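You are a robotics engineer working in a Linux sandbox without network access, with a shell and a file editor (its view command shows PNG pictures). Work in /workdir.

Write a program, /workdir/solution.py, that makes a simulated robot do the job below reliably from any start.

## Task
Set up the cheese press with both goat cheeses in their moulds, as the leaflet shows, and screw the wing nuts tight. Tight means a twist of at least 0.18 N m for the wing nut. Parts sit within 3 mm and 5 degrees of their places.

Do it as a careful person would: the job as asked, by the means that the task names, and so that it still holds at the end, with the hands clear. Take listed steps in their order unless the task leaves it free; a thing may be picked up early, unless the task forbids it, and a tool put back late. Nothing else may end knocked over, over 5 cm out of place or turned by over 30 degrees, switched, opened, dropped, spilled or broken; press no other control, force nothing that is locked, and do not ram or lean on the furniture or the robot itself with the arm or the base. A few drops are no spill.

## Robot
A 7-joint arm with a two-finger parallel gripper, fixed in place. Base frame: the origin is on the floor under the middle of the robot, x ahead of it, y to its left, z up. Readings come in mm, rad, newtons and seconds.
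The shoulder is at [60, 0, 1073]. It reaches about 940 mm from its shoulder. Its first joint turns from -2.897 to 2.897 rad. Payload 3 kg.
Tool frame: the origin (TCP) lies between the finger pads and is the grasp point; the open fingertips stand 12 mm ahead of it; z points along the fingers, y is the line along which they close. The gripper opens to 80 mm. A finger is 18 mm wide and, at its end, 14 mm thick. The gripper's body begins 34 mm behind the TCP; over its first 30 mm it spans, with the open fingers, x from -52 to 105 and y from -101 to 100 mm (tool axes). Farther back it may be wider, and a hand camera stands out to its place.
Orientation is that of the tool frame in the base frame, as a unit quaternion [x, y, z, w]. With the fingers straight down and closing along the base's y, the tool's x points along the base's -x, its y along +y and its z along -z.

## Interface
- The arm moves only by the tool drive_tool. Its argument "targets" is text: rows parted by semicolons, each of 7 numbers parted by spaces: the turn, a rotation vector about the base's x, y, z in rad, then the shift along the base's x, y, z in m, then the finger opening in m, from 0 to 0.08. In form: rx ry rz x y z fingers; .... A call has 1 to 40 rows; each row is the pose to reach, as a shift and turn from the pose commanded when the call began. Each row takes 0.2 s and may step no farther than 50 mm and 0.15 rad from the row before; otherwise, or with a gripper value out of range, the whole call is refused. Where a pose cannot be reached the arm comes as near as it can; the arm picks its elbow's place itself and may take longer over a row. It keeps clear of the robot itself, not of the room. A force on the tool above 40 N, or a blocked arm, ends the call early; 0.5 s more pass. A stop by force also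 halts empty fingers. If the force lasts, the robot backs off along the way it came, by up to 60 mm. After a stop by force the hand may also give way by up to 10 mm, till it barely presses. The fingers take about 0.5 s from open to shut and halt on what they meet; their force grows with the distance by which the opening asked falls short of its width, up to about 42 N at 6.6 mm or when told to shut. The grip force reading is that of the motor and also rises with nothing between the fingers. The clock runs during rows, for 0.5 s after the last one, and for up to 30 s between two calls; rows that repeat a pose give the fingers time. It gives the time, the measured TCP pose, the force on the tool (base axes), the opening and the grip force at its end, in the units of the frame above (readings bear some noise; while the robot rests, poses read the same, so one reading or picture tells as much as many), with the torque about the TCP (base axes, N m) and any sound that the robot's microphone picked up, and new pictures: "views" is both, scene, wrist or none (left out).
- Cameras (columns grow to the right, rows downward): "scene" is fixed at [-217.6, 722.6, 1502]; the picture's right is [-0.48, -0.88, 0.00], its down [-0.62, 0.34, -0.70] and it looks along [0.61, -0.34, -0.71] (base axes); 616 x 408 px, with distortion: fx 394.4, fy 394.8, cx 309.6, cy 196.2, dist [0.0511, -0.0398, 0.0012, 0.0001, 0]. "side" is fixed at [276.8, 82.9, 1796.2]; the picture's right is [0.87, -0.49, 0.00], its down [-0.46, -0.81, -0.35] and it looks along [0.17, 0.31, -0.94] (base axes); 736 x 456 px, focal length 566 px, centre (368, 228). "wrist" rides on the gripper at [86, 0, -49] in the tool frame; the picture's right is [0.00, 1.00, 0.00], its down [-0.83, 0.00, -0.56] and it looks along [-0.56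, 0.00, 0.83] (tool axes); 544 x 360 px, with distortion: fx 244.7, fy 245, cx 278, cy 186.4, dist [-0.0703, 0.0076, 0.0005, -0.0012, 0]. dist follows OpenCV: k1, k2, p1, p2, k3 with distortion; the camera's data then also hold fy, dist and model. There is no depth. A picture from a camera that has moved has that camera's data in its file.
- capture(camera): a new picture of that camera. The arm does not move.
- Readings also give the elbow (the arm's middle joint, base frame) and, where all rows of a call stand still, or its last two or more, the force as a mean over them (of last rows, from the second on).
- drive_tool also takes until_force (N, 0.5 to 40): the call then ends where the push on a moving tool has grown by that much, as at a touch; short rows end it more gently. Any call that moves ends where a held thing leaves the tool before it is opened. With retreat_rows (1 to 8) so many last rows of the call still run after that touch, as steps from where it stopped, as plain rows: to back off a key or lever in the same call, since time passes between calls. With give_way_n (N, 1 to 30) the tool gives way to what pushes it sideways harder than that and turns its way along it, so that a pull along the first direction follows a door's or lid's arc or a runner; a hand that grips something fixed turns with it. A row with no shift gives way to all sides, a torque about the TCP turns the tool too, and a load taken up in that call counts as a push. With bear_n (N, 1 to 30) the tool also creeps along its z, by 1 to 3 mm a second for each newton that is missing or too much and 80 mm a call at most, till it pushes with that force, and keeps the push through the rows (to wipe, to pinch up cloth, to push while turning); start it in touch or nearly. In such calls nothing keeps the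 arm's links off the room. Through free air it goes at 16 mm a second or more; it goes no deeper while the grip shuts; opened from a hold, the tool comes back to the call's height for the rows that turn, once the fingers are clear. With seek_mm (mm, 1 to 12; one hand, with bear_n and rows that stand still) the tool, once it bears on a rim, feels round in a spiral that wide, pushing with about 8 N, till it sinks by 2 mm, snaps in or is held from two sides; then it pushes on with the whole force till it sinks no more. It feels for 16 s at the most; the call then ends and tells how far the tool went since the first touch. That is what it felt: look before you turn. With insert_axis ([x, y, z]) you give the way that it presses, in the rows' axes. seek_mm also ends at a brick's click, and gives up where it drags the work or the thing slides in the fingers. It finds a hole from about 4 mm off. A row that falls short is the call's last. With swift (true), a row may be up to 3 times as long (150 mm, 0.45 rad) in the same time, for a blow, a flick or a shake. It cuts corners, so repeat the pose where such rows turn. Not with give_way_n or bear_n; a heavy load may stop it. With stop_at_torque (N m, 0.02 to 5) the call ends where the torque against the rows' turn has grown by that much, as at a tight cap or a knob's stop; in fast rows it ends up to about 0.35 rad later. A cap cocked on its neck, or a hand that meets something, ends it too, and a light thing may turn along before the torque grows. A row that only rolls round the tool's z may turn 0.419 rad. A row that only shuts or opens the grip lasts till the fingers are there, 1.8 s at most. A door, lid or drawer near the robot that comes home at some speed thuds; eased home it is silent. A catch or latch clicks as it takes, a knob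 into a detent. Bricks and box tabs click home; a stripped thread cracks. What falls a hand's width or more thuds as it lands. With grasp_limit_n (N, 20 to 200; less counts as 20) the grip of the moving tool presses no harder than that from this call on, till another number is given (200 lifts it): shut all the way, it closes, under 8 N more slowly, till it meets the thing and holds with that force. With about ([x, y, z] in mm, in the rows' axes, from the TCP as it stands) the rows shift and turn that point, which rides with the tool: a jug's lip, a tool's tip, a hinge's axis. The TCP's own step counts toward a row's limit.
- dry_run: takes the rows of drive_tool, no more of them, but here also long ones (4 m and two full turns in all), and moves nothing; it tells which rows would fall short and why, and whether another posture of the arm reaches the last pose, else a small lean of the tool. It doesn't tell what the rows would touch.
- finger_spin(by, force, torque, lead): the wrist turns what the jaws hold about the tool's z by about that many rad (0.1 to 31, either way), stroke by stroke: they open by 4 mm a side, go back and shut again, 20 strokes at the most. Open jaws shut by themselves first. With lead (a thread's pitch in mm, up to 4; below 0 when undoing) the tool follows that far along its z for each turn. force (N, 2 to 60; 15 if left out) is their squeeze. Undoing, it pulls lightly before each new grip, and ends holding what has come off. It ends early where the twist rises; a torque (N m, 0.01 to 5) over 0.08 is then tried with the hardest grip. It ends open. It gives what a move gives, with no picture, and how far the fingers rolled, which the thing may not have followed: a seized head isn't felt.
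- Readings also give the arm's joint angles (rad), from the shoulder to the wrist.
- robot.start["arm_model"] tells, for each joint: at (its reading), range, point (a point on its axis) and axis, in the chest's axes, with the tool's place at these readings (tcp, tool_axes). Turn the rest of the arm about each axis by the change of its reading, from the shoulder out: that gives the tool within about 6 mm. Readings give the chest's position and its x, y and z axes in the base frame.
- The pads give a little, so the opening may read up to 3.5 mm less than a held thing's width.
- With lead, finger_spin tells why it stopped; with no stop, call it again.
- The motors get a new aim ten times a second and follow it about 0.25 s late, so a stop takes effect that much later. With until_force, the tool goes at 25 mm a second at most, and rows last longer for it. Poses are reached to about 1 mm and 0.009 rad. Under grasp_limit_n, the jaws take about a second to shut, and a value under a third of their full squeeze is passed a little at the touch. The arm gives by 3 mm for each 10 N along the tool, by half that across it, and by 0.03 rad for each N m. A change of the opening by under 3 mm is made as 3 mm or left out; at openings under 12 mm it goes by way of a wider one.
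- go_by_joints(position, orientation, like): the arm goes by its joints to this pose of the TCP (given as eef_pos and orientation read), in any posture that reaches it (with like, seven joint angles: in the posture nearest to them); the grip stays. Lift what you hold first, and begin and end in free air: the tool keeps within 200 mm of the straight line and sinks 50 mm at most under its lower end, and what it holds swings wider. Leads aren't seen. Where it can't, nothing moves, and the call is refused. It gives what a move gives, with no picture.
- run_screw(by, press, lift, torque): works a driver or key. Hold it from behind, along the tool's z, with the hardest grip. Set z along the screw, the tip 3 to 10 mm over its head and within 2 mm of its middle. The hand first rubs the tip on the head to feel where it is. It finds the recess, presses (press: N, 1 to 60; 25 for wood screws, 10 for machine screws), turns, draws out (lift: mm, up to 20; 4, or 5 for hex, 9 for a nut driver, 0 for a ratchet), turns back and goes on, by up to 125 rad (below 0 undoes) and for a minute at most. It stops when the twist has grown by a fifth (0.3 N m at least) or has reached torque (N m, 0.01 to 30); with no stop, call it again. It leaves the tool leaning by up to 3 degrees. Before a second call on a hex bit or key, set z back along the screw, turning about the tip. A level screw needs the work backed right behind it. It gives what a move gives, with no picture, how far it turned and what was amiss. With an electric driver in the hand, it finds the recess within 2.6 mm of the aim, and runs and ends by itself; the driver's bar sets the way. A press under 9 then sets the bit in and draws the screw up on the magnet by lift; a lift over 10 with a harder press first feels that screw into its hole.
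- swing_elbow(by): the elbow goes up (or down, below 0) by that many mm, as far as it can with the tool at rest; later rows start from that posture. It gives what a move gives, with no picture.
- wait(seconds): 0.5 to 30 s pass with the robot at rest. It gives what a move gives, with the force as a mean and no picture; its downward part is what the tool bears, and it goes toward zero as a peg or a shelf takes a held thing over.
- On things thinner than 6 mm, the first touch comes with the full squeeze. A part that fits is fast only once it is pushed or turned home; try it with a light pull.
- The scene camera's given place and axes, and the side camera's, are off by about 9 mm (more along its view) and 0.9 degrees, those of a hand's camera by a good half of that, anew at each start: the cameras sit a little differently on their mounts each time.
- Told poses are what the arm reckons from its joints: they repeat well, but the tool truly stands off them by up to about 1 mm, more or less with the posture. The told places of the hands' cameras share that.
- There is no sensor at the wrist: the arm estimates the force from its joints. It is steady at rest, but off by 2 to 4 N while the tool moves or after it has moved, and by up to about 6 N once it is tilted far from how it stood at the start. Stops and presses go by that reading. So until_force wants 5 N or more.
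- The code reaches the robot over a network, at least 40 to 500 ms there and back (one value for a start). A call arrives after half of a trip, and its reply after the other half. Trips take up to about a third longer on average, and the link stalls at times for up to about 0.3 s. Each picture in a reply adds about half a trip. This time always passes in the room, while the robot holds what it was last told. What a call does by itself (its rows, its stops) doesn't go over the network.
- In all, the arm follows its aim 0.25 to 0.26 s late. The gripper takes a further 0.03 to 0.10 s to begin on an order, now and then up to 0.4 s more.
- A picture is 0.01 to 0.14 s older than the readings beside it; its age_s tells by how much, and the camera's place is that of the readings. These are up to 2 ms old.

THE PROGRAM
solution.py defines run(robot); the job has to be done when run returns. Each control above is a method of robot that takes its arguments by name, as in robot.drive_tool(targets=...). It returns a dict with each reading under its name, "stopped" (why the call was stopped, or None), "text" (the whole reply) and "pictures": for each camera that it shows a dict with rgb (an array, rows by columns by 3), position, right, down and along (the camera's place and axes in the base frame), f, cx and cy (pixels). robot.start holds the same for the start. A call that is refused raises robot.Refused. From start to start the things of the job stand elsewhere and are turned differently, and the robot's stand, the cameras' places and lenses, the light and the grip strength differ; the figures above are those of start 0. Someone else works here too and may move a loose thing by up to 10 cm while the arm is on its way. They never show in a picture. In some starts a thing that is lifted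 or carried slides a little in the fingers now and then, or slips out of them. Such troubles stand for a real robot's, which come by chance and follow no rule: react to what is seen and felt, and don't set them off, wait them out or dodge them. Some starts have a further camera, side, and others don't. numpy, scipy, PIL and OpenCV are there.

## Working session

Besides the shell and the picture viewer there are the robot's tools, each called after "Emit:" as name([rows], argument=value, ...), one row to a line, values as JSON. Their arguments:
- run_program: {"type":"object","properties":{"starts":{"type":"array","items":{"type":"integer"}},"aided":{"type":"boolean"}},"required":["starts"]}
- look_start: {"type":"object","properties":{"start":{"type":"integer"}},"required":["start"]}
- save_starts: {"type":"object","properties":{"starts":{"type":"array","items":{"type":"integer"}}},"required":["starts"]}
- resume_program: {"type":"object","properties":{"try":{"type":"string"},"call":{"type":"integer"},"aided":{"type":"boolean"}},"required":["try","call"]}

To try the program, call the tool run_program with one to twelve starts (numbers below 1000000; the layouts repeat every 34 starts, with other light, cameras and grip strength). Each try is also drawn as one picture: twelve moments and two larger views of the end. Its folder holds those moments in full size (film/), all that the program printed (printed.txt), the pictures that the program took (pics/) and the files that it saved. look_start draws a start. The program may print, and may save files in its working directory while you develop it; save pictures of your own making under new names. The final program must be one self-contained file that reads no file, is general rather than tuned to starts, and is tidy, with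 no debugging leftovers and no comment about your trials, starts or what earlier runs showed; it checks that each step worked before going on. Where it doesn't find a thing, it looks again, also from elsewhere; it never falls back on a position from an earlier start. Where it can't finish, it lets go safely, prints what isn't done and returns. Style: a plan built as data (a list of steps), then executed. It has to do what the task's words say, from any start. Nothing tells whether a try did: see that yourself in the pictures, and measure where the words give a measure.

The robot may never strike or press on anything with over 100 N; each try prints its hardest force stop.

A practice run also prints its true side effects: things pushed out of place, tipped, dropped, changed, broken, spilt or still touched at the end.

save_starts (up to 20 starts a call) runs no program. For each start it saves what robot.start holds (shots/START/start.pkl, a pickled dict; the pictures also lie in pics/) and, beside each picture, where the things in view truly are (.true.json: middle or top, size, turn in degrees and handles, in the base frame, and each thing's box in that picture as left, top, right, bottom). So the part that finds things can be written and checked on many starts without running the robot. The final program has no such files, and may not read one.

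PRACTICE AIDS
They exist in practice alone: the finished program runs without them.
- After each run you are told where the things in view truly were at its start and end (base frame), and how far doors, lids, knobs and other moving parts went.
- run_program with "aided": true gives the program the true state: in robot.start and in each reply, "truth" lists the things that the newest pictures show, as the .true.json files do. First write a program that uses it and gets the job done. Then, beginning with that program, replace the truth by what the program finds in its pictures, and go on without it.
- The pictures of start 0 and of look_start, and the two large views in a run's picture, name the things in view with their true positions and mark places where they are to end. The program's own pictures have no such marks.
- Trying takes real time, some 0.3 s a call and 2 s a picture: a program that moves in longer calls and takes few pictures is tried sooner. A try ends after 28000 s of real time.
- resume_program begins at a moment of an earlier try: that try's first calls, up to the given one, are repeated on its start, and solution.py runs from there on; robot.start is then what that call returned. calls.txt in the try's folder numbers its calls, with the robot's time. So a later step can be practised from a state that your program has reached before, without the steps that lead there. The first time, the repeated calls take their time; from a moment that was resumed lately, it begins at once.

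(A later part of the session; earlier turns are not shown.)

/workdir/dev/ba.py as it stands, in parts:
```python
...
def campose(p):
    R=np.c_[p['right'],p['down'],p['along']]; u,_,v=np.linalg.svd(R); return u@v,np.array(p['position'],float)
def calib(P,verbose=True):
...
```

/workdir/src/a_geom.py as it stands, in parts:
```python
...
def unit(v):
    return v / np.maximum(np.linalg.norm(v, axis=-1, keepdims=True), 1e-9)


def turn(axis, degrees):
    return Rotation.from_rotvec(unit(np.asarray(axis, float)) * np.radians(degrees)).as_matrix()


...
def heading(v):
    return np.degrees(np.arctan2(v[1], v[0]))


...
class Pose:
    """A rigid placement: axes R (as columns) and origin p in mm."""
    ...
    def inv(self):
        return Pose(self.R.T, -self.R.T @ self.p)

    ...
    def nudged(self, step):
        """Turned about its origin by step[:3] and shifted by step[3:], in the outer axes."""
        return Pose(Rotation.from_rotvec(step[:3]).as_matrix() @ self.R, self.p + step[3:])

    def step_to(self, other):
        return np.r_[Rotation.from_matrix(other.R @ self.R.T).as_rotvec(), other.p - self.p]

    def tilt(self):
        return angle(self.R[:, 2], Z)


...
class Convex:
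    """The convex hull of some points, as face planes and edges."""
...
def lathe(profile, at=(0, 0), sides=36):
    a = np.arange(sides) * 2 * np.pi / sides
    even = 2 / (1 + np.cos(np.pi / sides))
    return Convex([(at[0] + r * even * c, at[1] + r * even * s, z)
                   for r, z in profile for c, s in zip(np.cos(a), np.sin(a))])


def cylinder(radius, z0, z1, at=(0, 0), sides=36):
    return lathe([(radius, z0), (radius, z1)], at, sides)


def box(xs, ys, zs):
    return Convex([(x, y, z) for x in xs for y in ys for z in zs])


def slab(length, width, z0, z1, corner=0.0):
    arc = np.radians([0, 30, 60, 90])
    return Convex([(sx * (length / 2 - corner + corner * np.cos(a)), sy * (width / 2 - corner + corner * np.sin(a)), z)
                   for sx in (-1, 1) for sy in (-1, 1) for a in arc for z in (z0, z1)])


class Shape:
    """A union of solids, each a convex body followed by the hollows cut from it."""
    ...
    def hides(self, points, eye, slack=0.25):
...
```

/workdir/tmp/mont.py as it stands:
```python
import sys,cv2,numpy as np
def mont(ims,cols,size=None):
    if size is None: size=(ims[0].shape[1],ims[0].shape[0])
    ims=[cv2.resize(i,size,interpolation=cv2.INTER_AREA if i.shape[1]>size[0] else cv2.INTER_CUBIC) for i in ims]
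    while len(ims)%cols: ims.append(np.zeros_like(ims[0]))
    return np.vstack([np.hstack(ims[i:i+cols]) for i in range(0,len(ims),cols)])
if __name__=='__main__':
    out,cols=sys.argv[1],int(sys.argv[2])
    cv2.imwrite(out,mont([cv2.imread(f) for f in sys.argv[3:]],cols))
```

View /workdir/tmp/m1.png

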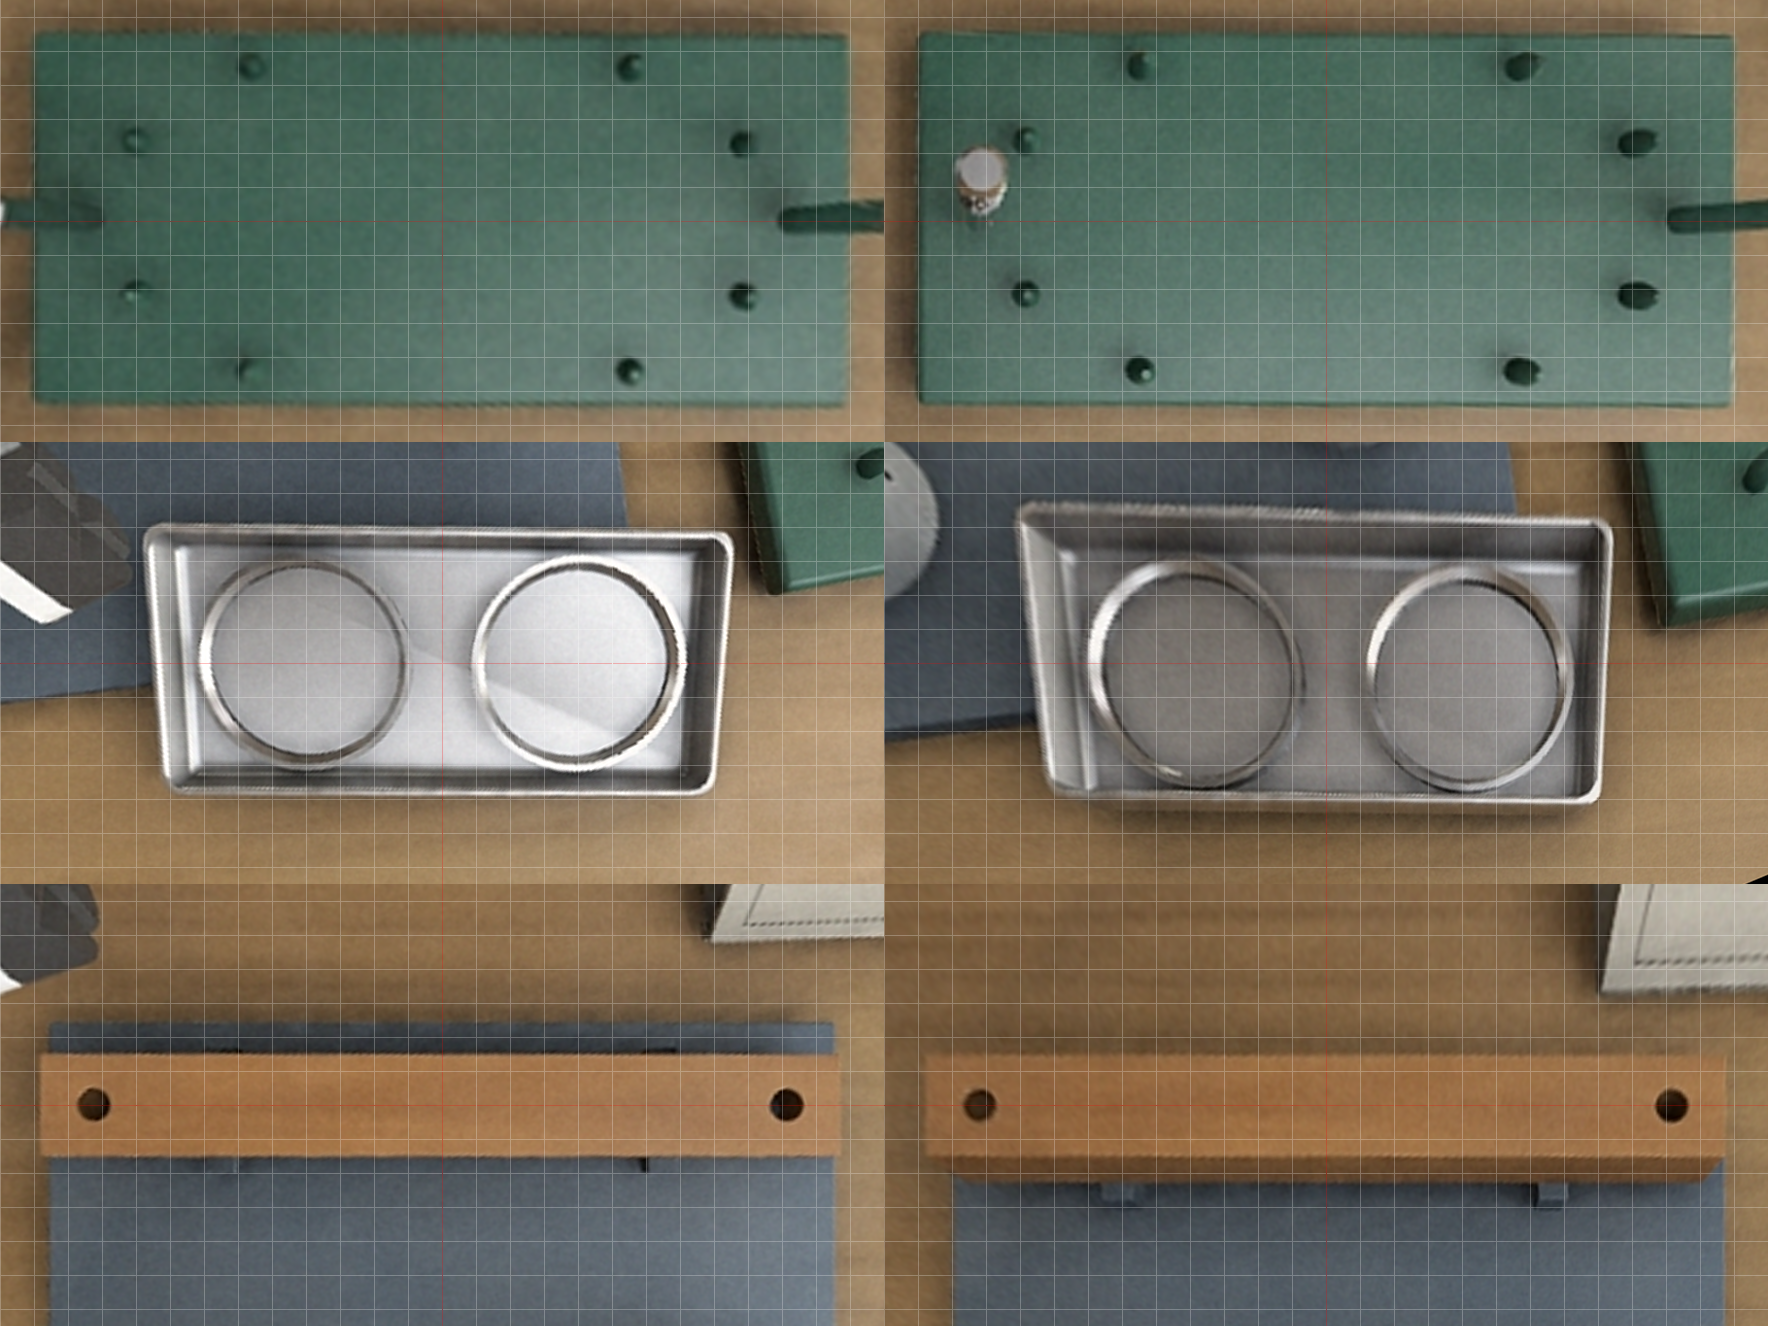

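View /workdir/tmp/m2.png

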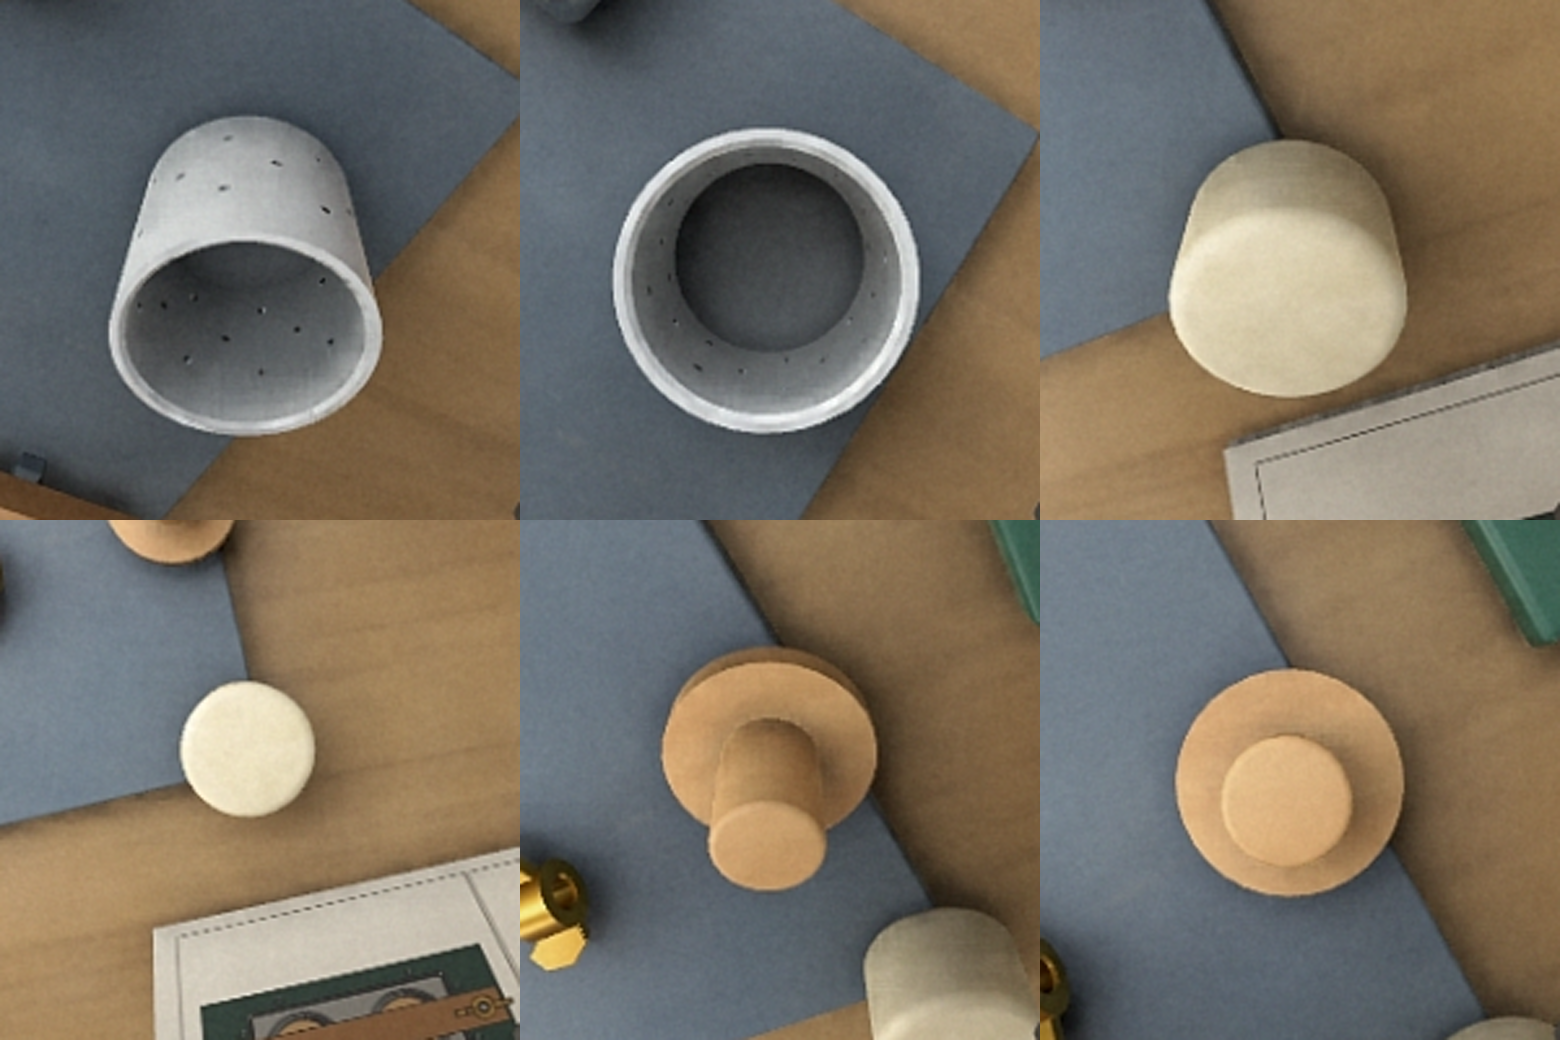

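```bash
cd /workdir; cat > src/b_view.py <<'E'


# ---------------------------------------------------------------- pictures

NOMINAL_MOUNT = Pose(np.c_[Y, unit(np.array([-0.8269, 0, -0.5623])), unit(np.array([-0.5623, 0, 0.8269]))],
                     (86.0, 0.0, -48.8))
FINGER = Shape([[box((-9, 9), (0, 14), (-8, 12))], [Convex(
    [(x, y, z) for x in (-10.5, 10.5) for y, z in ((4, -8), (16, -8), (26, -30), (26, -42), (0, -42), (0, -30))])]], 5)


class Thing:
    """A shape at a pose; quality tells how well the pictures last bore it out."""

    def __init__(self, kind, pose):
        self.kind, self.shape, self.pose = kind, SHAPES[kind], pose
        self.quality = 0.0

    def centre(self):
        return self.pose(self.shape.centre)


class Mount:
    """How the hand camera truly sits, relative to where the robot tells it to be."""

    def __init__(self):
        self.error = Pose()


class View:
    """One picture with its camera."""

    def __init__(self, picture, mount=None, opening=None):
        axes = Rotation.from_matrix(np.c_[picture["right"], picture["down"], picture["along"]]).as_matrix()
        self.told, self.mount, self.opening = Pose(axes, picture["position"]), mount or Mount(), opening
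        self.focal = np.array([picture["f"], picture.get("fy", picture["f"])])
        self.middle = np.array([picture["cx"], picture["cy"]])
        self.dist = np.array(picture.get("dist", np.zeros(5)), float)
        self.rgb = np.asarray(picture["rgb"], np.float32)
        self.size = np.array(self.rgb.shape[1::-1])
        mix = np.array([[0.3, 0.5, 0.2], [1.0, -1.0, 0.0], [0.4, 0.4, -0.8]], np.float32)
        image = cv2.GaussianBlur(self.rgb @ mix.T, (0, 0), 0.6)
        image /= cv2.GaussianBlur(image[..., 0], (0, 0), 6)[..., None] * 0.7 + 35
        self.slopes = [cv2.Scharr(image, cv2.CV_32F, *d, scale=1 / 32) for d in ((1, 0), (0, 1))]

    def pose(self):
        return self.told @ self.mount.error

    def tool(self):
        return self.told @ NOMINAL_MOUNT.inv()

    def project(self, points):
        """Pixels of points in the base frame; those outside the lens's field go far off the picture."""
        q = self.pose().inv()(points)
        a, b = np.moveaxis(q[..., :2] / np.maximum(q[..., 2:], 1e-3), -1, 0)
        k1, k2, p1, p2, k3 = self.dist
        r = a * a + b * b
        near = np.minimum(r, 3.0)
        gain = 1 + near * (k1 + near * (k2 + near * k3))
        uv = np.stack([a * gain + 2 * p1 * a * b + p2 * (r + 2 * a * a),
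                       b * gain + 2 * p2 * a * b + p1 * (r + 2 * b * b)], -1) * self.focal + self.middle
        return np.where(r[..., None] < 3.0, uv, -1e4)

    def rays(self, pixels):
        camera = np.array([[self.focal[0], 0, self.middle[0]], [0, self.focal[1], self.middle[1]], [0, 0, 1]])
        flat = cv2.undistortPoints(np.reshape(pixels, (-1, 1, 2)).astype(float), camera, self.dist)[:, 0]
        return unit(np.c_[flat, np.ones(len(flat))]) @ self.pose().R.T

    def on_level(self, pixels, z):
        rays, eye = self.rays(pixels), self.pose().p
        return eye + rays * ((z - eye[2]) / np.minimum(rays[:, 2:], -1e-3))

    def inside(self, uv, margin=3):
        return ((uv >= margin) & (uv <= self.size - 1 - margin)).all(-1)

    def fingers(self):
        if self.opening is None:
            return []
        return [(FINGER, self.tool() @ Pose(turn(Z, a), turn(Z, a) @ Y * self.opening / 2)) for a in (0, 180)]

    def unobstructed(self, points, others=()):
        """Which points lie in the picture, behind neither the fingers nor the other things."""
        eye = self.pose().p
        free = self.inside(self.project(points))
        for shape, pose in self.fingers() + [(o.shape, o.pose) for o in others]:
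            local, local_eye = pose.inv()(points), pose.inv()(eye)
            sight = local_eye - local
            along = (((shape.centre - local) * sight).sum(1) / (sight * sight).sum(1)).clip(0, 1)
            near = free & (np.linalg.norm(local + sight * along[:, None] - shape.centre, axis=1) < shape.radius + 2)
            if near.any():
                free[near] = ~shape.hides(local[near], local_eye, -1.5 if shape is FINGER else 0.3)
        return free

    def edge_strength(self, uv, normals):
        """How steeply the picture changes along the normals, less its change across them."""
        gx, gy = (sample(slope, uv) for slope in self.slopes)
        nx, ny = normals[..., :1], normals[..., 1:]
        across, along = ((gx * nx + gy * ny) ** 2).sum(-1), ((gx * ny - gy * nx) ** 2).sum(-1)
        return np.sqrt(np.maximum(across - along, 0))


def sample(image, uv):
    uv = np.asarray(uv, np.float32)
    flat = np.zeros((-(-(uv.size // 2) // 1024) * 1024 or 1024, 2), np.float32)
    flat[:uv.size // 2] = uv.reshape(-1, 2)
    values = cv2.remap(image, flat.reshape(-1, 1024, 2), None, cv2.INTER_LINEAR, borderMode=cv2.BORDER_REPLICATE)
    return values.reshape((-1,) + image.shape[2:])[:uv.size // 2].reshape(uv.shape[:-1] + image.shape[2:])


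# ---------------------------------------------------------------- fitting shapes to edges

class Contour:
    """The edges of a thing that show in a view."""

    def __init__(self, thing, view, others):
        index, outline = thing.shape.contour(thing.pose.inv()(view.pose().p))
        keep = view.unobstructed(thing.pose(thing.shape.points[index]), [o for o in others if o is not thing])
        self.thing, self.view, self.index, self.outline = thing, view, index[keep], outline[keep]
        self.update()

    def update(self):
        shape, pose = self.thing.shape, self.thing.pose
        self.points = pose(shape.points[self.index])
        self.uv = self.view.project(self.points)
        tangents = self.view.project(self.points + shape.tangents[self.index] @ pose.R.T) - self.uv
        self.weights = np.linalg.norm(tangents, axis=1).clip(0, 8) * np.where(self.outline, 1.0, 0.5)
        self.normals = unit(tangents[:, ::-1] * (1, -1))

    def match(self, reach):
        """For each point, the offset to the likeliest edge within reach (pixels), and that edge's clarity."""
        pitch = 0.5 if reach < 5 else 1.0
        offsets = np.arange(-np.ceil(reach / pitch) - 1, np.ceil(reach / pitch) + 1.5) * pitch
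        normals = self.normals[:, None]
        strength = self.view.edge_strength(self.uv[:, None] + offsets[:, None] * normals, normals)
        left, mid, right = strength[:, :-2], strength[:, 1:-1], strength[:, 2:]
        clarity = mid ** 2 / (mid ** 2 + 0.035 ** 2) * ((mid >= left) & (mid > right))
        best = (clarity * mid ** 0.3 * np.exp(-(offsets[1:-1] / reach) ** 2)).argmax(1)[:, None]
        left, mid, right, clarity = (np.take_along_axis(a, best, 1)[:, 0] for a in (left, mid, right, clarity))
        between = (right - left) / np.maximum(2 * (2 * mid - left - right), 1e-9)
        return offsets[1:-1][best[:, 0]] + between.clip(-0.5, 0.5) * pitch, clarity

    def rates(self):
        """Pixels along the normals per step of the thing's pose, and per step of the camera's mount."""
        camera = self.view.pose()
        q = camera.inv()(self.points)
        push = np.c_[self.normals, -(self.normals * q[:, :2]).sum(1) / q[:, 2]] * self.view.focal[0] / q[:, 2:]
        world = push @ camera.R.T
        return (np.c_[np.cross(self.points - self.thing.pose.p, world), world],
                -np.c_[np.cross(q, push), push] @ np.kron(np.eye(2), self.view.mount.error.R.T))


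def fit(things, views, others=(), reaches=(6, 4, 3, 2, 1.5, 1.5), stiffness=None, mount=None):
    """Move the things (and the mount, if given) till their edges lie on those in the views.

    stiffness holds each of a pose's six freedoms to where it began."""
    size = 6 * len(things) + 6
    begun = [thing.pose for thing in things]
    stiffness = np.zeros(6) if stiffness is None else np.asarray(stiffness, float)
    for reach in reaches:
        rows, misses, weights = [np.zeros((0, size))], [[]], [[]]
        for i, thing in enumerate(things):
            for view in views:
                contour = Contour(thing, view, others)
                if len(contour.index):
                    miss, clarity = contour.match(reach)
                    row = np.zeros((len(miss), size))
                    row[:, 6 * i:6 * i + 6], by_mount = contour.rates()
                    if mount:
                        row[:, -6:] = by_mount
                    rows.append(row)
                    misses.append(miss)
                    weights.append(clarity * contour.weights)
        rows, misses, weights = np.vstack(rows), np.concatenate(misses), np.concatenate(weights)
        hold = np.r_[np.tile(stiffness, len(things)), np.zeros(6)]
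        pull = hold * np.concatenate([t.pose.step_to(b) for t, b in zip(things, begun)] + [np.zeros(6)])
        damping = np.tile([2000.0] * 3 + [2.0] * 3, len(things) + 1)
        step = np.zeros(size)
        for _ in range(4):
            w = weights / (1 + ((misses - rows @ step) / (0.3 * reach)) ** 2)
            step = np.linalg.solve(rows.T @ (rows * w[:, None]) + np.diag(hold + damping), rows.T @ (w * misses) + pull)
        for i, thing in enumerate(things):
            thing.pose = thing.pose.nudged(step[6 * i:6 * i + 6])
        if mount:
            mount.error = mount.error.nudged(step[-6:])


def support(thing, views, others=()):
    """The share of the thing's visible edges that the views show, and the length of these edges in pixels."""
    found = total = 0.0
    for view in views:
        contour = Contour(thing, view, others)
        if len(contour.index):
            miss, clarity = contour.match(1.5)
            found += (contour.weights * np.sqrt(clarity) * np.exp(-(miss / 1.3) ** 2)).sum()
            total += contour.weights.sum()
    return found / max(total, 1.0), total
E
cat > dev/dims.py <<'E'
import sys,pickle; sys.path[:0]=['/workdir/dev','/workdir/tmp']
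exec(open('/workdir/src/a_geom.py').read()); exec(open('/workdir/src/b_view.py').read())
from mont import mont
from scipy.optimize import least_squares
np.set_printoptions(precision=3,suppress=True,linewidth=200)
def m_base(h=12,rx=102,rr=4,top=123.5,ch=1.2): return Shape([[box((-120,120),(-55,55),(0,h))]]+[[lathe([(rr,h),(rr,top-ch),(rr-ch,top)],(s*rx,0),16)] for s in(-1,1)],3)
def m_pan(wall=2,fl=2,rx=40,ri=29,ro=32,rh=7,c=4): return Shape([[slab(166,78,0,18,c),slab(166-2*wall,78-2*wall,fl,18,max(c-wall,.5))]]+[[cylinder(ro,fl,rh,(s*rx,0)),cylinder(ri,fl,rh,(s*rx,0))] for s in(-1,1)],3)
def m_mould(ro=28,ri=25,h=55): return Shape([[cylinder(ro,0,h),cylinder(ri,0,h)]],3)
def m_cheese(r=23,h=34,f=4): return Shape([[lathe([(r-f,0),(r-.29*f,.29*f),(r,f),(r,h-f),(r-.29*f,h-.29*f),(r-f,h)])]],3)
def m_follower(r=24,d=8,s=11,h=40): return Shape([[cylinder(r,0,d)],[cylinder(s,d,h,sides=24)]],3)
def m_bar(l=118,w=15,hx=102,hr=4.75,h=14): return Shape([[box((-l,l),(-w,w),(0,h))]+[cylinder(hr,0,h,(s*hx,0),16) for s in(-1,1)]],3)
def m_nut(r=9.5,h=14,b=4,t=2,z0=2,x1=18,z1=6,x2=23,z2=16,x3=22,z3=24,x4=15,z4=23,z5=13):
    w=[(9,z0),(x1,z1),(x2,z2),(x3,z3),(x4,z4),(9,z5)]
    return Shape([[cylinder(r,0,h,sides=24),cylinder(b,0,h,sides=16)]]+[[Convex([(s*x,y,z) for x,z in w for y in(-t,t)])] for s in(-1,1)],1.5)
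MK=dict(base=m_base,pan=m_pan,mould=m_mould,cheese=m_cheese,follower=m_follower,bar=m_bar,nut=m_nut)
SHAPES={k:f() for k,f in MK.items()}
def draw(things,view,s=4,crop=None,others=(),size=None):
    im=cv2.resize(view.rgb[...,::-1].astype(np.uint8),None,fx=s,fy=s,interpolation=cv2.INTER_CUBIC); al=[]
    for t in things:
        c=Contour(t,view,others); al.append(c.uv)
        for u,o in zip((c.uv+.5)*s-.5,c.outline): cv2.circle(im,(int(round(u[0])),int(round(u[1]))),1,(0,0,255) if o else (255,0,255),-1)
    if crop:
        al=np.vstack(al)
        if len(al)==0: return im[:100,:100]
        c=(al.min(0)+al.max(0))/2*s; h=int((al.max(0)-al.min(0)).max()*s/2+crop*s)
        im=cv2.getRectSubPix(im,(2*h,2*h),tuple(map(float,c)))
    return im
def dimfit(th,views,names,cur,others=()):
    import inspect
    d={k:v.default for k,v in inspect.signature(MK[th.kind]).parameters.items()}; d.update(cur)
    for it,reach in enumerate((4,3,2,2,1.5)):
        th.shape=MK[th.kind](**d); fit([th],views,others,reaches=(reach,reach))
        obs=[]
        for v in views:
            c=Contour(th,v,others); m,cl=c.match(reach); obs.append((c.uv+m[:,None]*c.normals,np.sqrt(cl*c.weights),c.normals))
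        P0=th.pose
        def res(x):
            th.shape=MK[th.kind](**{**d,**dict(zip(names,x[6:]))}); th.pose=P0.nudged(x[:6]*[.02,.02,.02,1,1,1]); o=[]
            for v,(uv,w,n) in zip(views,obs):
                c=Contour(th,v,others); f=lambda n:3*np.c_[n[:,0]**2-n[:,1]**2,2*n[:,0]*n[:,1]]
                _,j=cKDTree(np.c_[c.uv,f(c.normals)]).query(np.c_[uv,f(n)])
                o.append(((uv-c.uv[j])*c.normals[j]).sum(1)*np.sign((n*c.normals[j]).sum(1)))
            return np.concatenate(o)
        x=np.r_[np.zeros(6),[d[n] for n in names]]; W=np.concatenate([o[1] for o in obs])
        r0=res(x); J=np.array([(res(x+.15*e)-res(x-.15*e))/.3 for e in np.eye(len(x))]).T; bad=(abs(J)>6).any(1)
        w=W**2/(1+(r0/(.35*reach))**2)*~bad
        x=x-np.linalg.solve(J.T@(J*w[:,None])+np.eye(len(x))*3,J.T@(w*r0)); res(x); d.update(zip(names,x[6:]))
    print(th.kind,{k:round(float(v),2) for k,v in d.items()},'centre',th.centre(),'tilt %.1f'%th.pose.tilt(),'sup %.2f'%support(th,views,others)[0]); return d
if __name__=='__main__':
    D=pickle.load(open('/workdir/runs/004_start24/data.pkl','rb'))
    M=Mount(); V=[View(r['pictures']['wrist'],M,80) for n,r in D if n!='hand']
    base=Thing('base',Pose(turn(Z,-86),(532,-84,740)))
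    fit([base],V[:11],reaches=(14,12,10,8,6,4,3,2,2,1.5,1.5),mount=M); print(Pose().step_to(M.error),base.pose.p,base.pose.tilt())
    fit([base],V[:21],reaches=(3,2,2,1.5,1.5),mount=M); print(Pose().step_to(M.error),base.pose.p,base.pose.tilt())
    dimfit(base,V[:21],['h','rx','rr','top'],{})
    fit([base],V[:21],reaches=(3,2,2,1.5,1.5),mount=M); print(Pose().step_to(M.error),base.pose.p,base.pose.tilt())
    T=[(Thing('pan',Pose(turn(Z,-97)@turn(X,9),(460,140,747))),V[21:25],['wall','fl','rx','ri','ro','rh']),
       (Thing('mould',Pose(p=(533,289,748))),V[25:29],['ro','ri','h']),
       (Thing('bar',Pose(turn(Z,-90),(686,205,756))),V[29:33],['l','w','hx','hr','h']),
       (Thing('cheese',Pose(p=(689,-252,748))),V[33:37],['r','h','f']),
       (Thing('follower',Pose(p=(596,-263,748))),V[37:41],['r','d','s','h'])]
    ims=[]
    for t,v,n in T:
        fit([t],v,reaches=(10,8,6,4,3,2,2)); dimfit(t,v,n,{}); ims+=[draw([t],w,crop=6) for w in v[1::2]]
    best=None
    for a in range(0,360,45):
        R=turn(Z,a)@turn(X,90); t=Thing('nut',Pose(R,np.array([609,-342,757.5])-R@[0,0,12])); fit([t],V[41:47],reaches=(12,10,8,6,4,3,2,2)); t.quality=support(t,V[41:47])[0]
        if not best or t.quality>best.quality: best=t
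    d=dimfit(best,V[41:47],'r h b t z0 x1 z1 x2 z2 x3 z3 x4 z4 z5'.split(),{})
    d=dimfit(best,V[41:47],'r h b t z0 x1 z1 x2 z2 x3 z3 x4 z4 z5'.split(),d)
    ims+=[draw([best],w,6,crop=6) for w in V[41:47]]
    cv2.imwrite('/workdir/tmp/m1.png',mont(ims,4,(440,440)))
    pickle.dump(Pose().step_to(M.error),open('/workdir/tmp/mount24.pkl','wb'))
E
time python3 dev/dims.py
```

```text
[-0.004  0.003  0.005  2.824 -3.331  4.304] [532.31  -83.345 741.022] 0.2354637570852306
[-0.006  0.003  0.003  2.788 -4.155  5.053] [532.383 -83.434 740.597] 0.12518855582509503
base {'h': 10.0, 'rx': 102.16, 'rr': 3.78, 'top': 120.95, 'ch': 1.2} centre [532.534 -83.411 803.18 ] tilt 0.2 sup 0.83
[-0.006  0.002  0.003  2.838 -4.206  4.859] [532.366 -83.441 742.805] 0.16490393356027036
pan {'wall': 2.23, 'fl': 2.85, 'rx': 40.44, 'ri': 29.55, 'ro': 31.8, 'rh': 6.34, 'c': 4.0} centre [460.26  140.018 755.341] tilt 7.9 sup 0.69
mould {'ro': 28.27, 'ri': 24.92, 'h': 53.0} centre [533.071 289.438 776.559] tilt 0.4 sup 0.82
bar {'l': 118.44, 'w': 15.03, 'hx': 102.45, 'hr': 4.73, 'h': 13.44} centre [686.294 205.273 762.802] tilt 0.7 sup 0.94
cheese {'r': 23.04, 'h': 33.34, 'f': 2.9} centre [ 688.893 -251.387  764.844] tilt 0.2 sup 0.94
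follower {'r': 24.19, 'd': 7.89, 's': 10.9, 'h': 37.42} centre [ 596.465 -262.132  768.745] tilt 0.2 sup 0.86
nut {'r': 9.39, 'h': 13.19, 'b': 4.57, 't': 1.87, 'z0': 2.42, 'x1': 17.41, 'z1': 5.37, 'x2': 23.08, 'z2': 15.19, 'x3': 21.93, 'z3': 23.3, 'x4': 15.12, 'z4': 24.14, 'z5': 14.23} centre [ 609.709 -341.389  757.938] tilt 90.4 sup 0.76
nut {'r': 9.4, 'h': 13.22, 'b': 5.07, 't': 1.81, 'z0': 2.5, 'x1': 17.18, 'z1': 5.26, 'x2': 23.12, 'z2': 14.85, 'x3': 21.91, 'z3': 23.29, 'x4': 15.21, 'z4': 24.27, 'z5': 14.66} centre [ 609.701 -341.424  757.909] tilt 90.6 sup 0.77
real	0m38.680s
user	0m38.019s
sys	0m0.753s
```

View /workdir/tmp/m1.png

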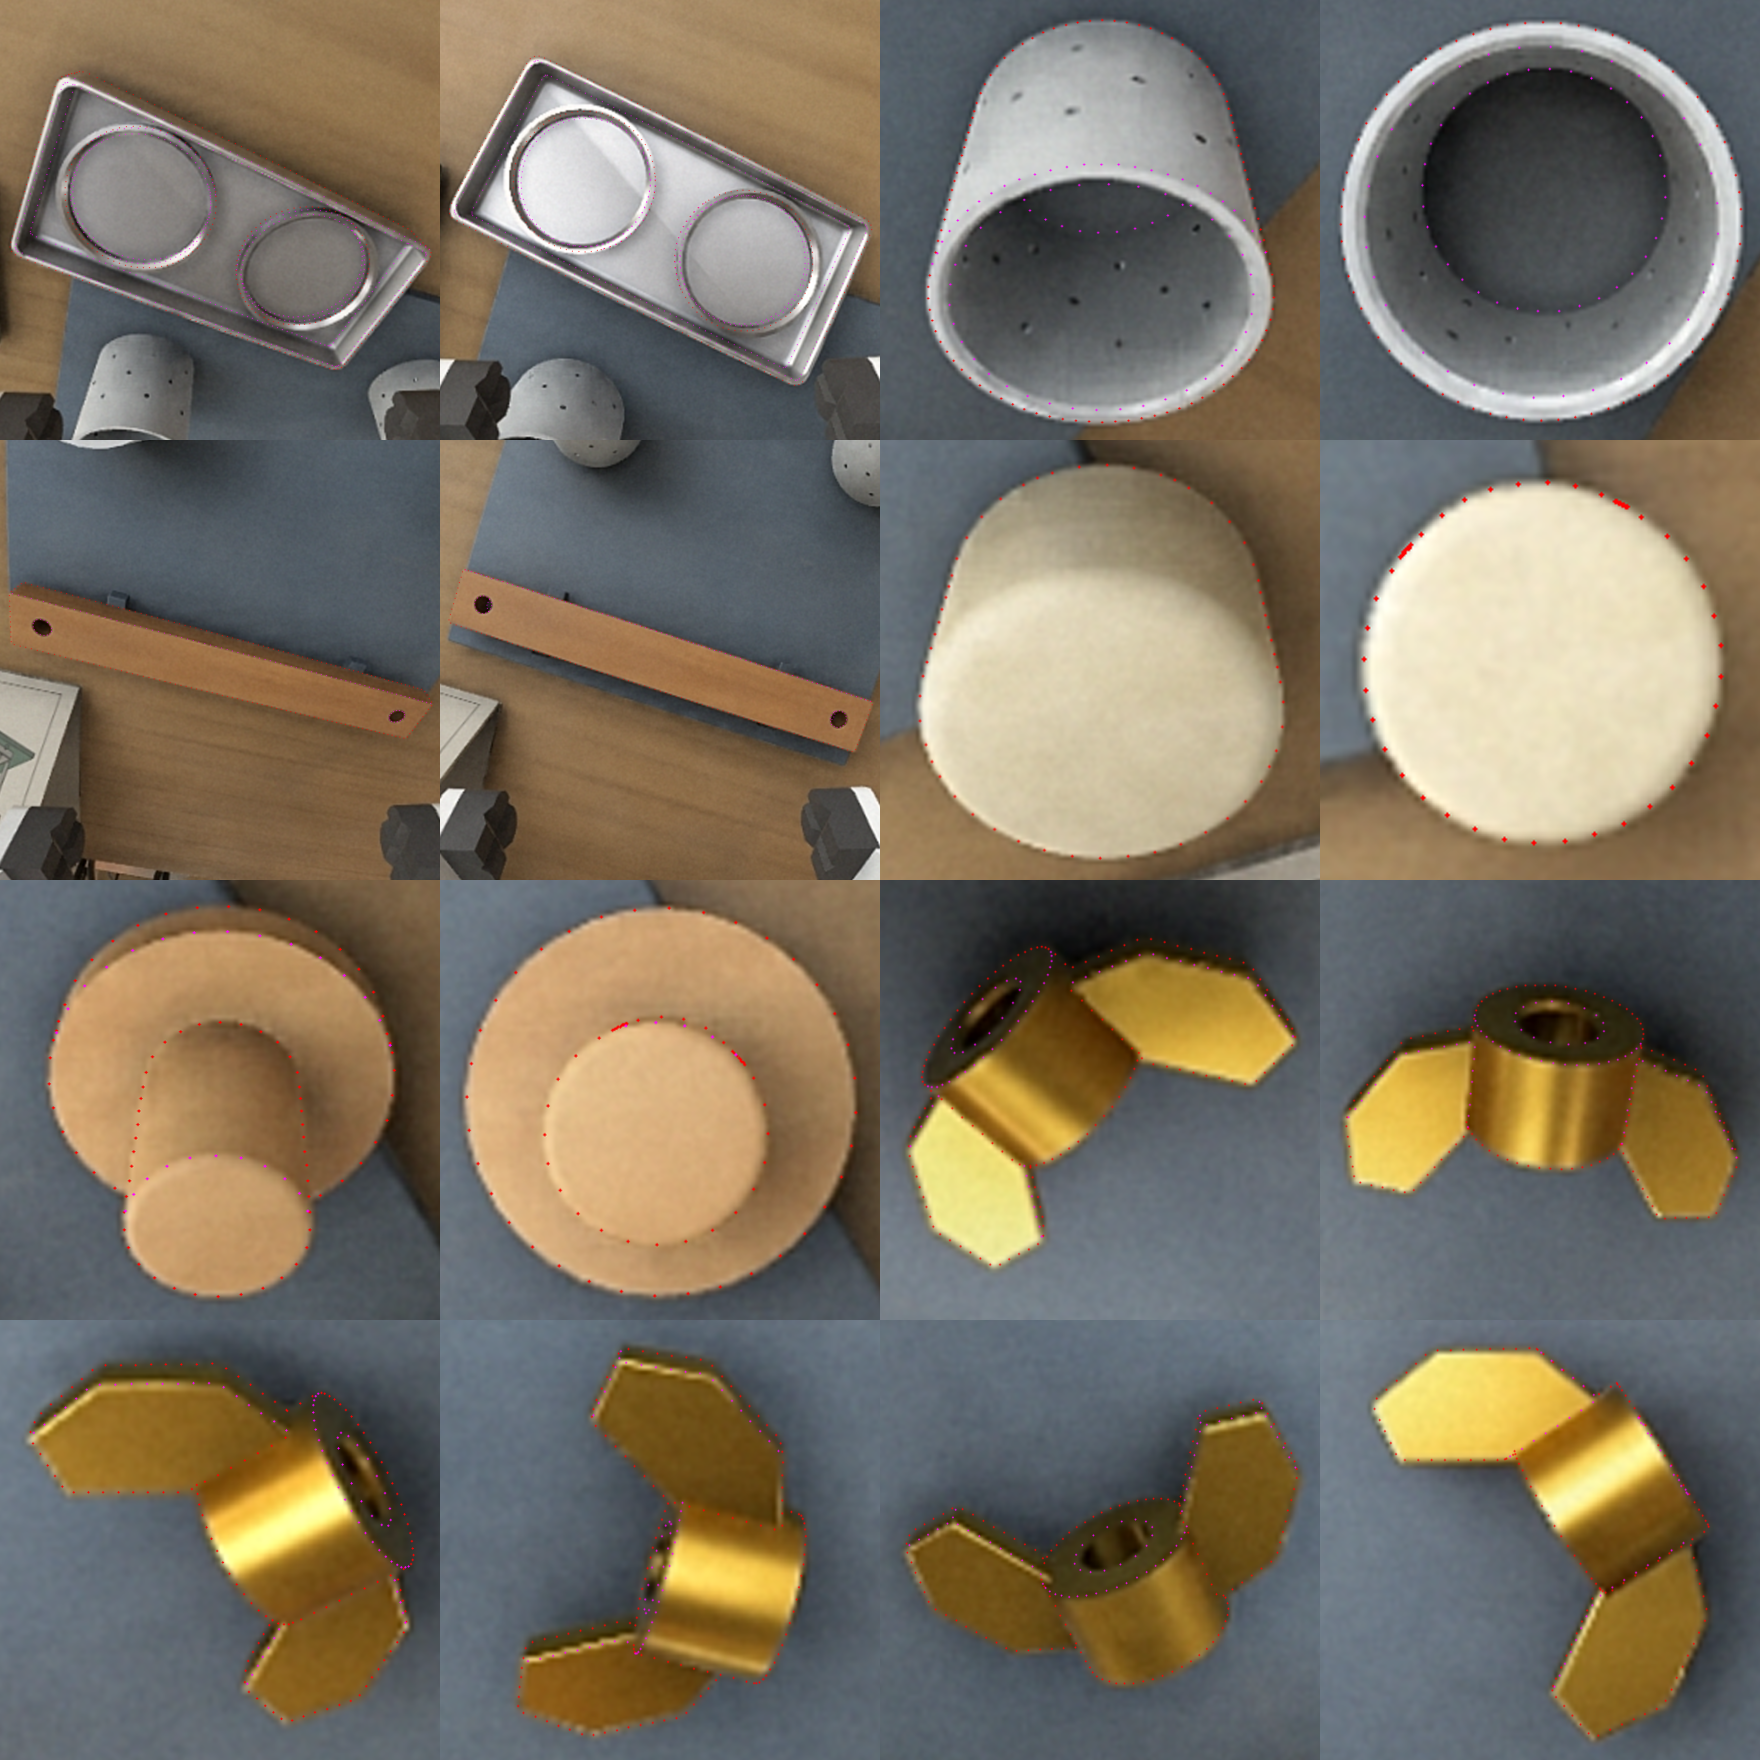

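```bash
cd /workdir; cat > dev/handfit.py <<'E'
exec(open('/workdir/dev/dims.py').read().split("if __name__")[0])
D=pickle.load(open('/workdir/runs/004_start24/data.pkl','rb'))
H=[r for n,r in D if n=='hand']; print(H[0].keys())
import re
M=Mount(); V=[View(r['pictures']['scene'],M) for r in H]
tools=[Pose(Rotation.from_quat(r['orientation']).as_matrix(),r['eef_pos']) for r in H]
# express every view in the tool frame
class TV(View):
    def __init__(s,v,tool): s.__dict__=v.__dict__.copy(); s.told=tool.inv()@v.told
def m_hb(x0=20,x1=31,y=101,z0=-34,z1=-95): return Shape([[Convex([(a*x,b*y,z) for a in(-1,1) for b in(-1,1) for x,z in((x0,z0),(x1,z1))])]],4)
def m_box(x0=-52,x1=-20,y=17,z0=-85,z1=-40): return Shape([[box((x0,x1),(-y,y),(z0,z1))]],3)
def m_cam(a=13,b=13,c0=-26,c1=0): 
    return Shape([[Convex(NOMINAL_MOUNT([(x,y,z) for x in(-a,a) for y in(-b,b) for z in(c0,c1)]))]],3)
MK.update(hb=m_hb,box=m_box,cam=m_cam); SHAPES.update({k:MK[k]() for k in('hb','box','cam')})
SHAPES['fing']=Shape([[Convex(np.array(c[0].corners)*[1,s,1]+[0,40*s,0])] for s in(-1,1) for c in FINGER.solids],4)
TVs=[TV(v,t) for v,t in zip(V,tools)]
T=[Thing(k,Pose()) for k in('hb','box','cam','fing')]
ims=[]
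for v in TVs:
    im=draw(T,v,4,crop=8,others=T); ims.append(im)
cv2.imwrite('/workdir/tmp/m1.png',mont(ims,3,(640,640)))
E
python3 dev/handfit.py
```

```text
dict_keys(['stopped', 'text', 'taken', 'truth', 'pictures'])Traceback (most recent call last):
  File "/workdir/dev/handfit.py", line 6, in <module>
    tools=[Pose(Rotation.from_quat(r['orientation']).as_matrix(),r['eef_pos']) for r in H]
                                   ~^^^^^^^^^^^^^^^
KeyError: 'orientation'
```

View /workdir/tmp/m1.png

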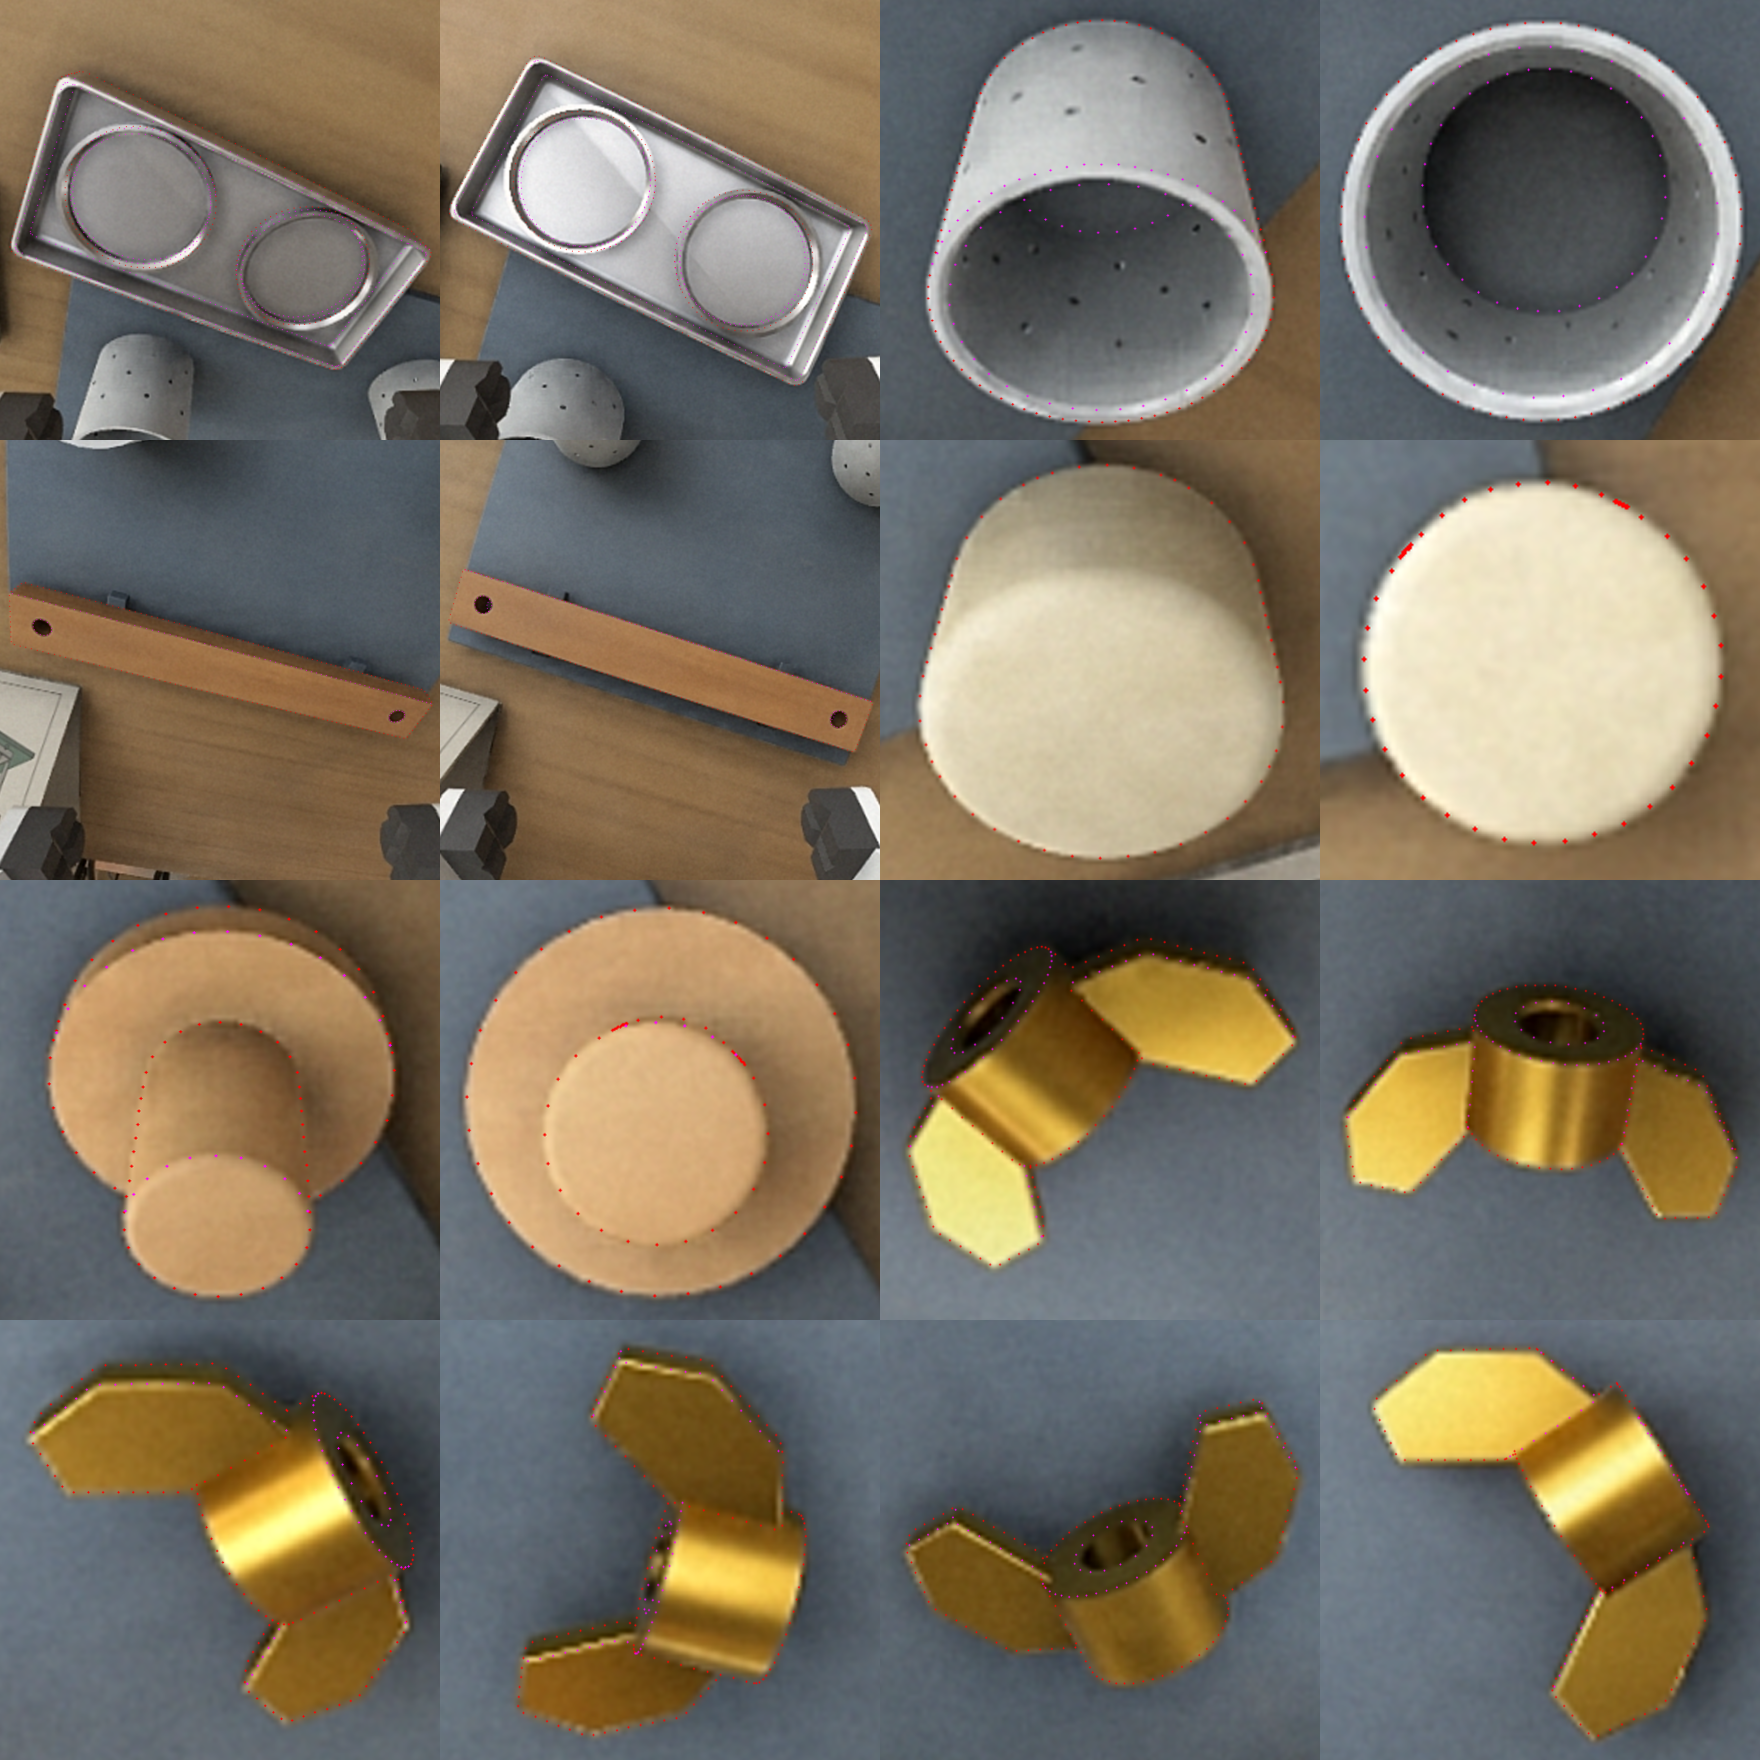

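```bash
cd /workdir; python3 - <<'E'
s=open('dev/handfit.py').read()
s=s.replace("tools=[Pose(Rotation.from_quat(r['orientation']).as_matrix(),r['eef_pos']) for r in H]","tools=[Pose(turn(Z,heading([385.9,-396.3])+y)@np.diag([-1.,1,-1]),(445.9,-396.3,1119)) for y in(-90,-45,0,45,90)]\nbase=Thing('base',Pose(turn(Z,-86),(532.4,-83.4,740.5)))")
s=s.replace("ims=[]\n","""fs=[Thing(k,Pose()) for k in('hb','fing')]
off=Pose()
ims=[]
""")
s=s.replace("mont(ims,3,(640,640))","mont(ims[1:],2,(640,640))")
open('dev/handfit.py','w').write(s)
E
python3 dev/handfit.py && echo ok
```

```text
dict_keys(['stopped', 'text', 'taken', 'truth', 'pictures'])
ok
```

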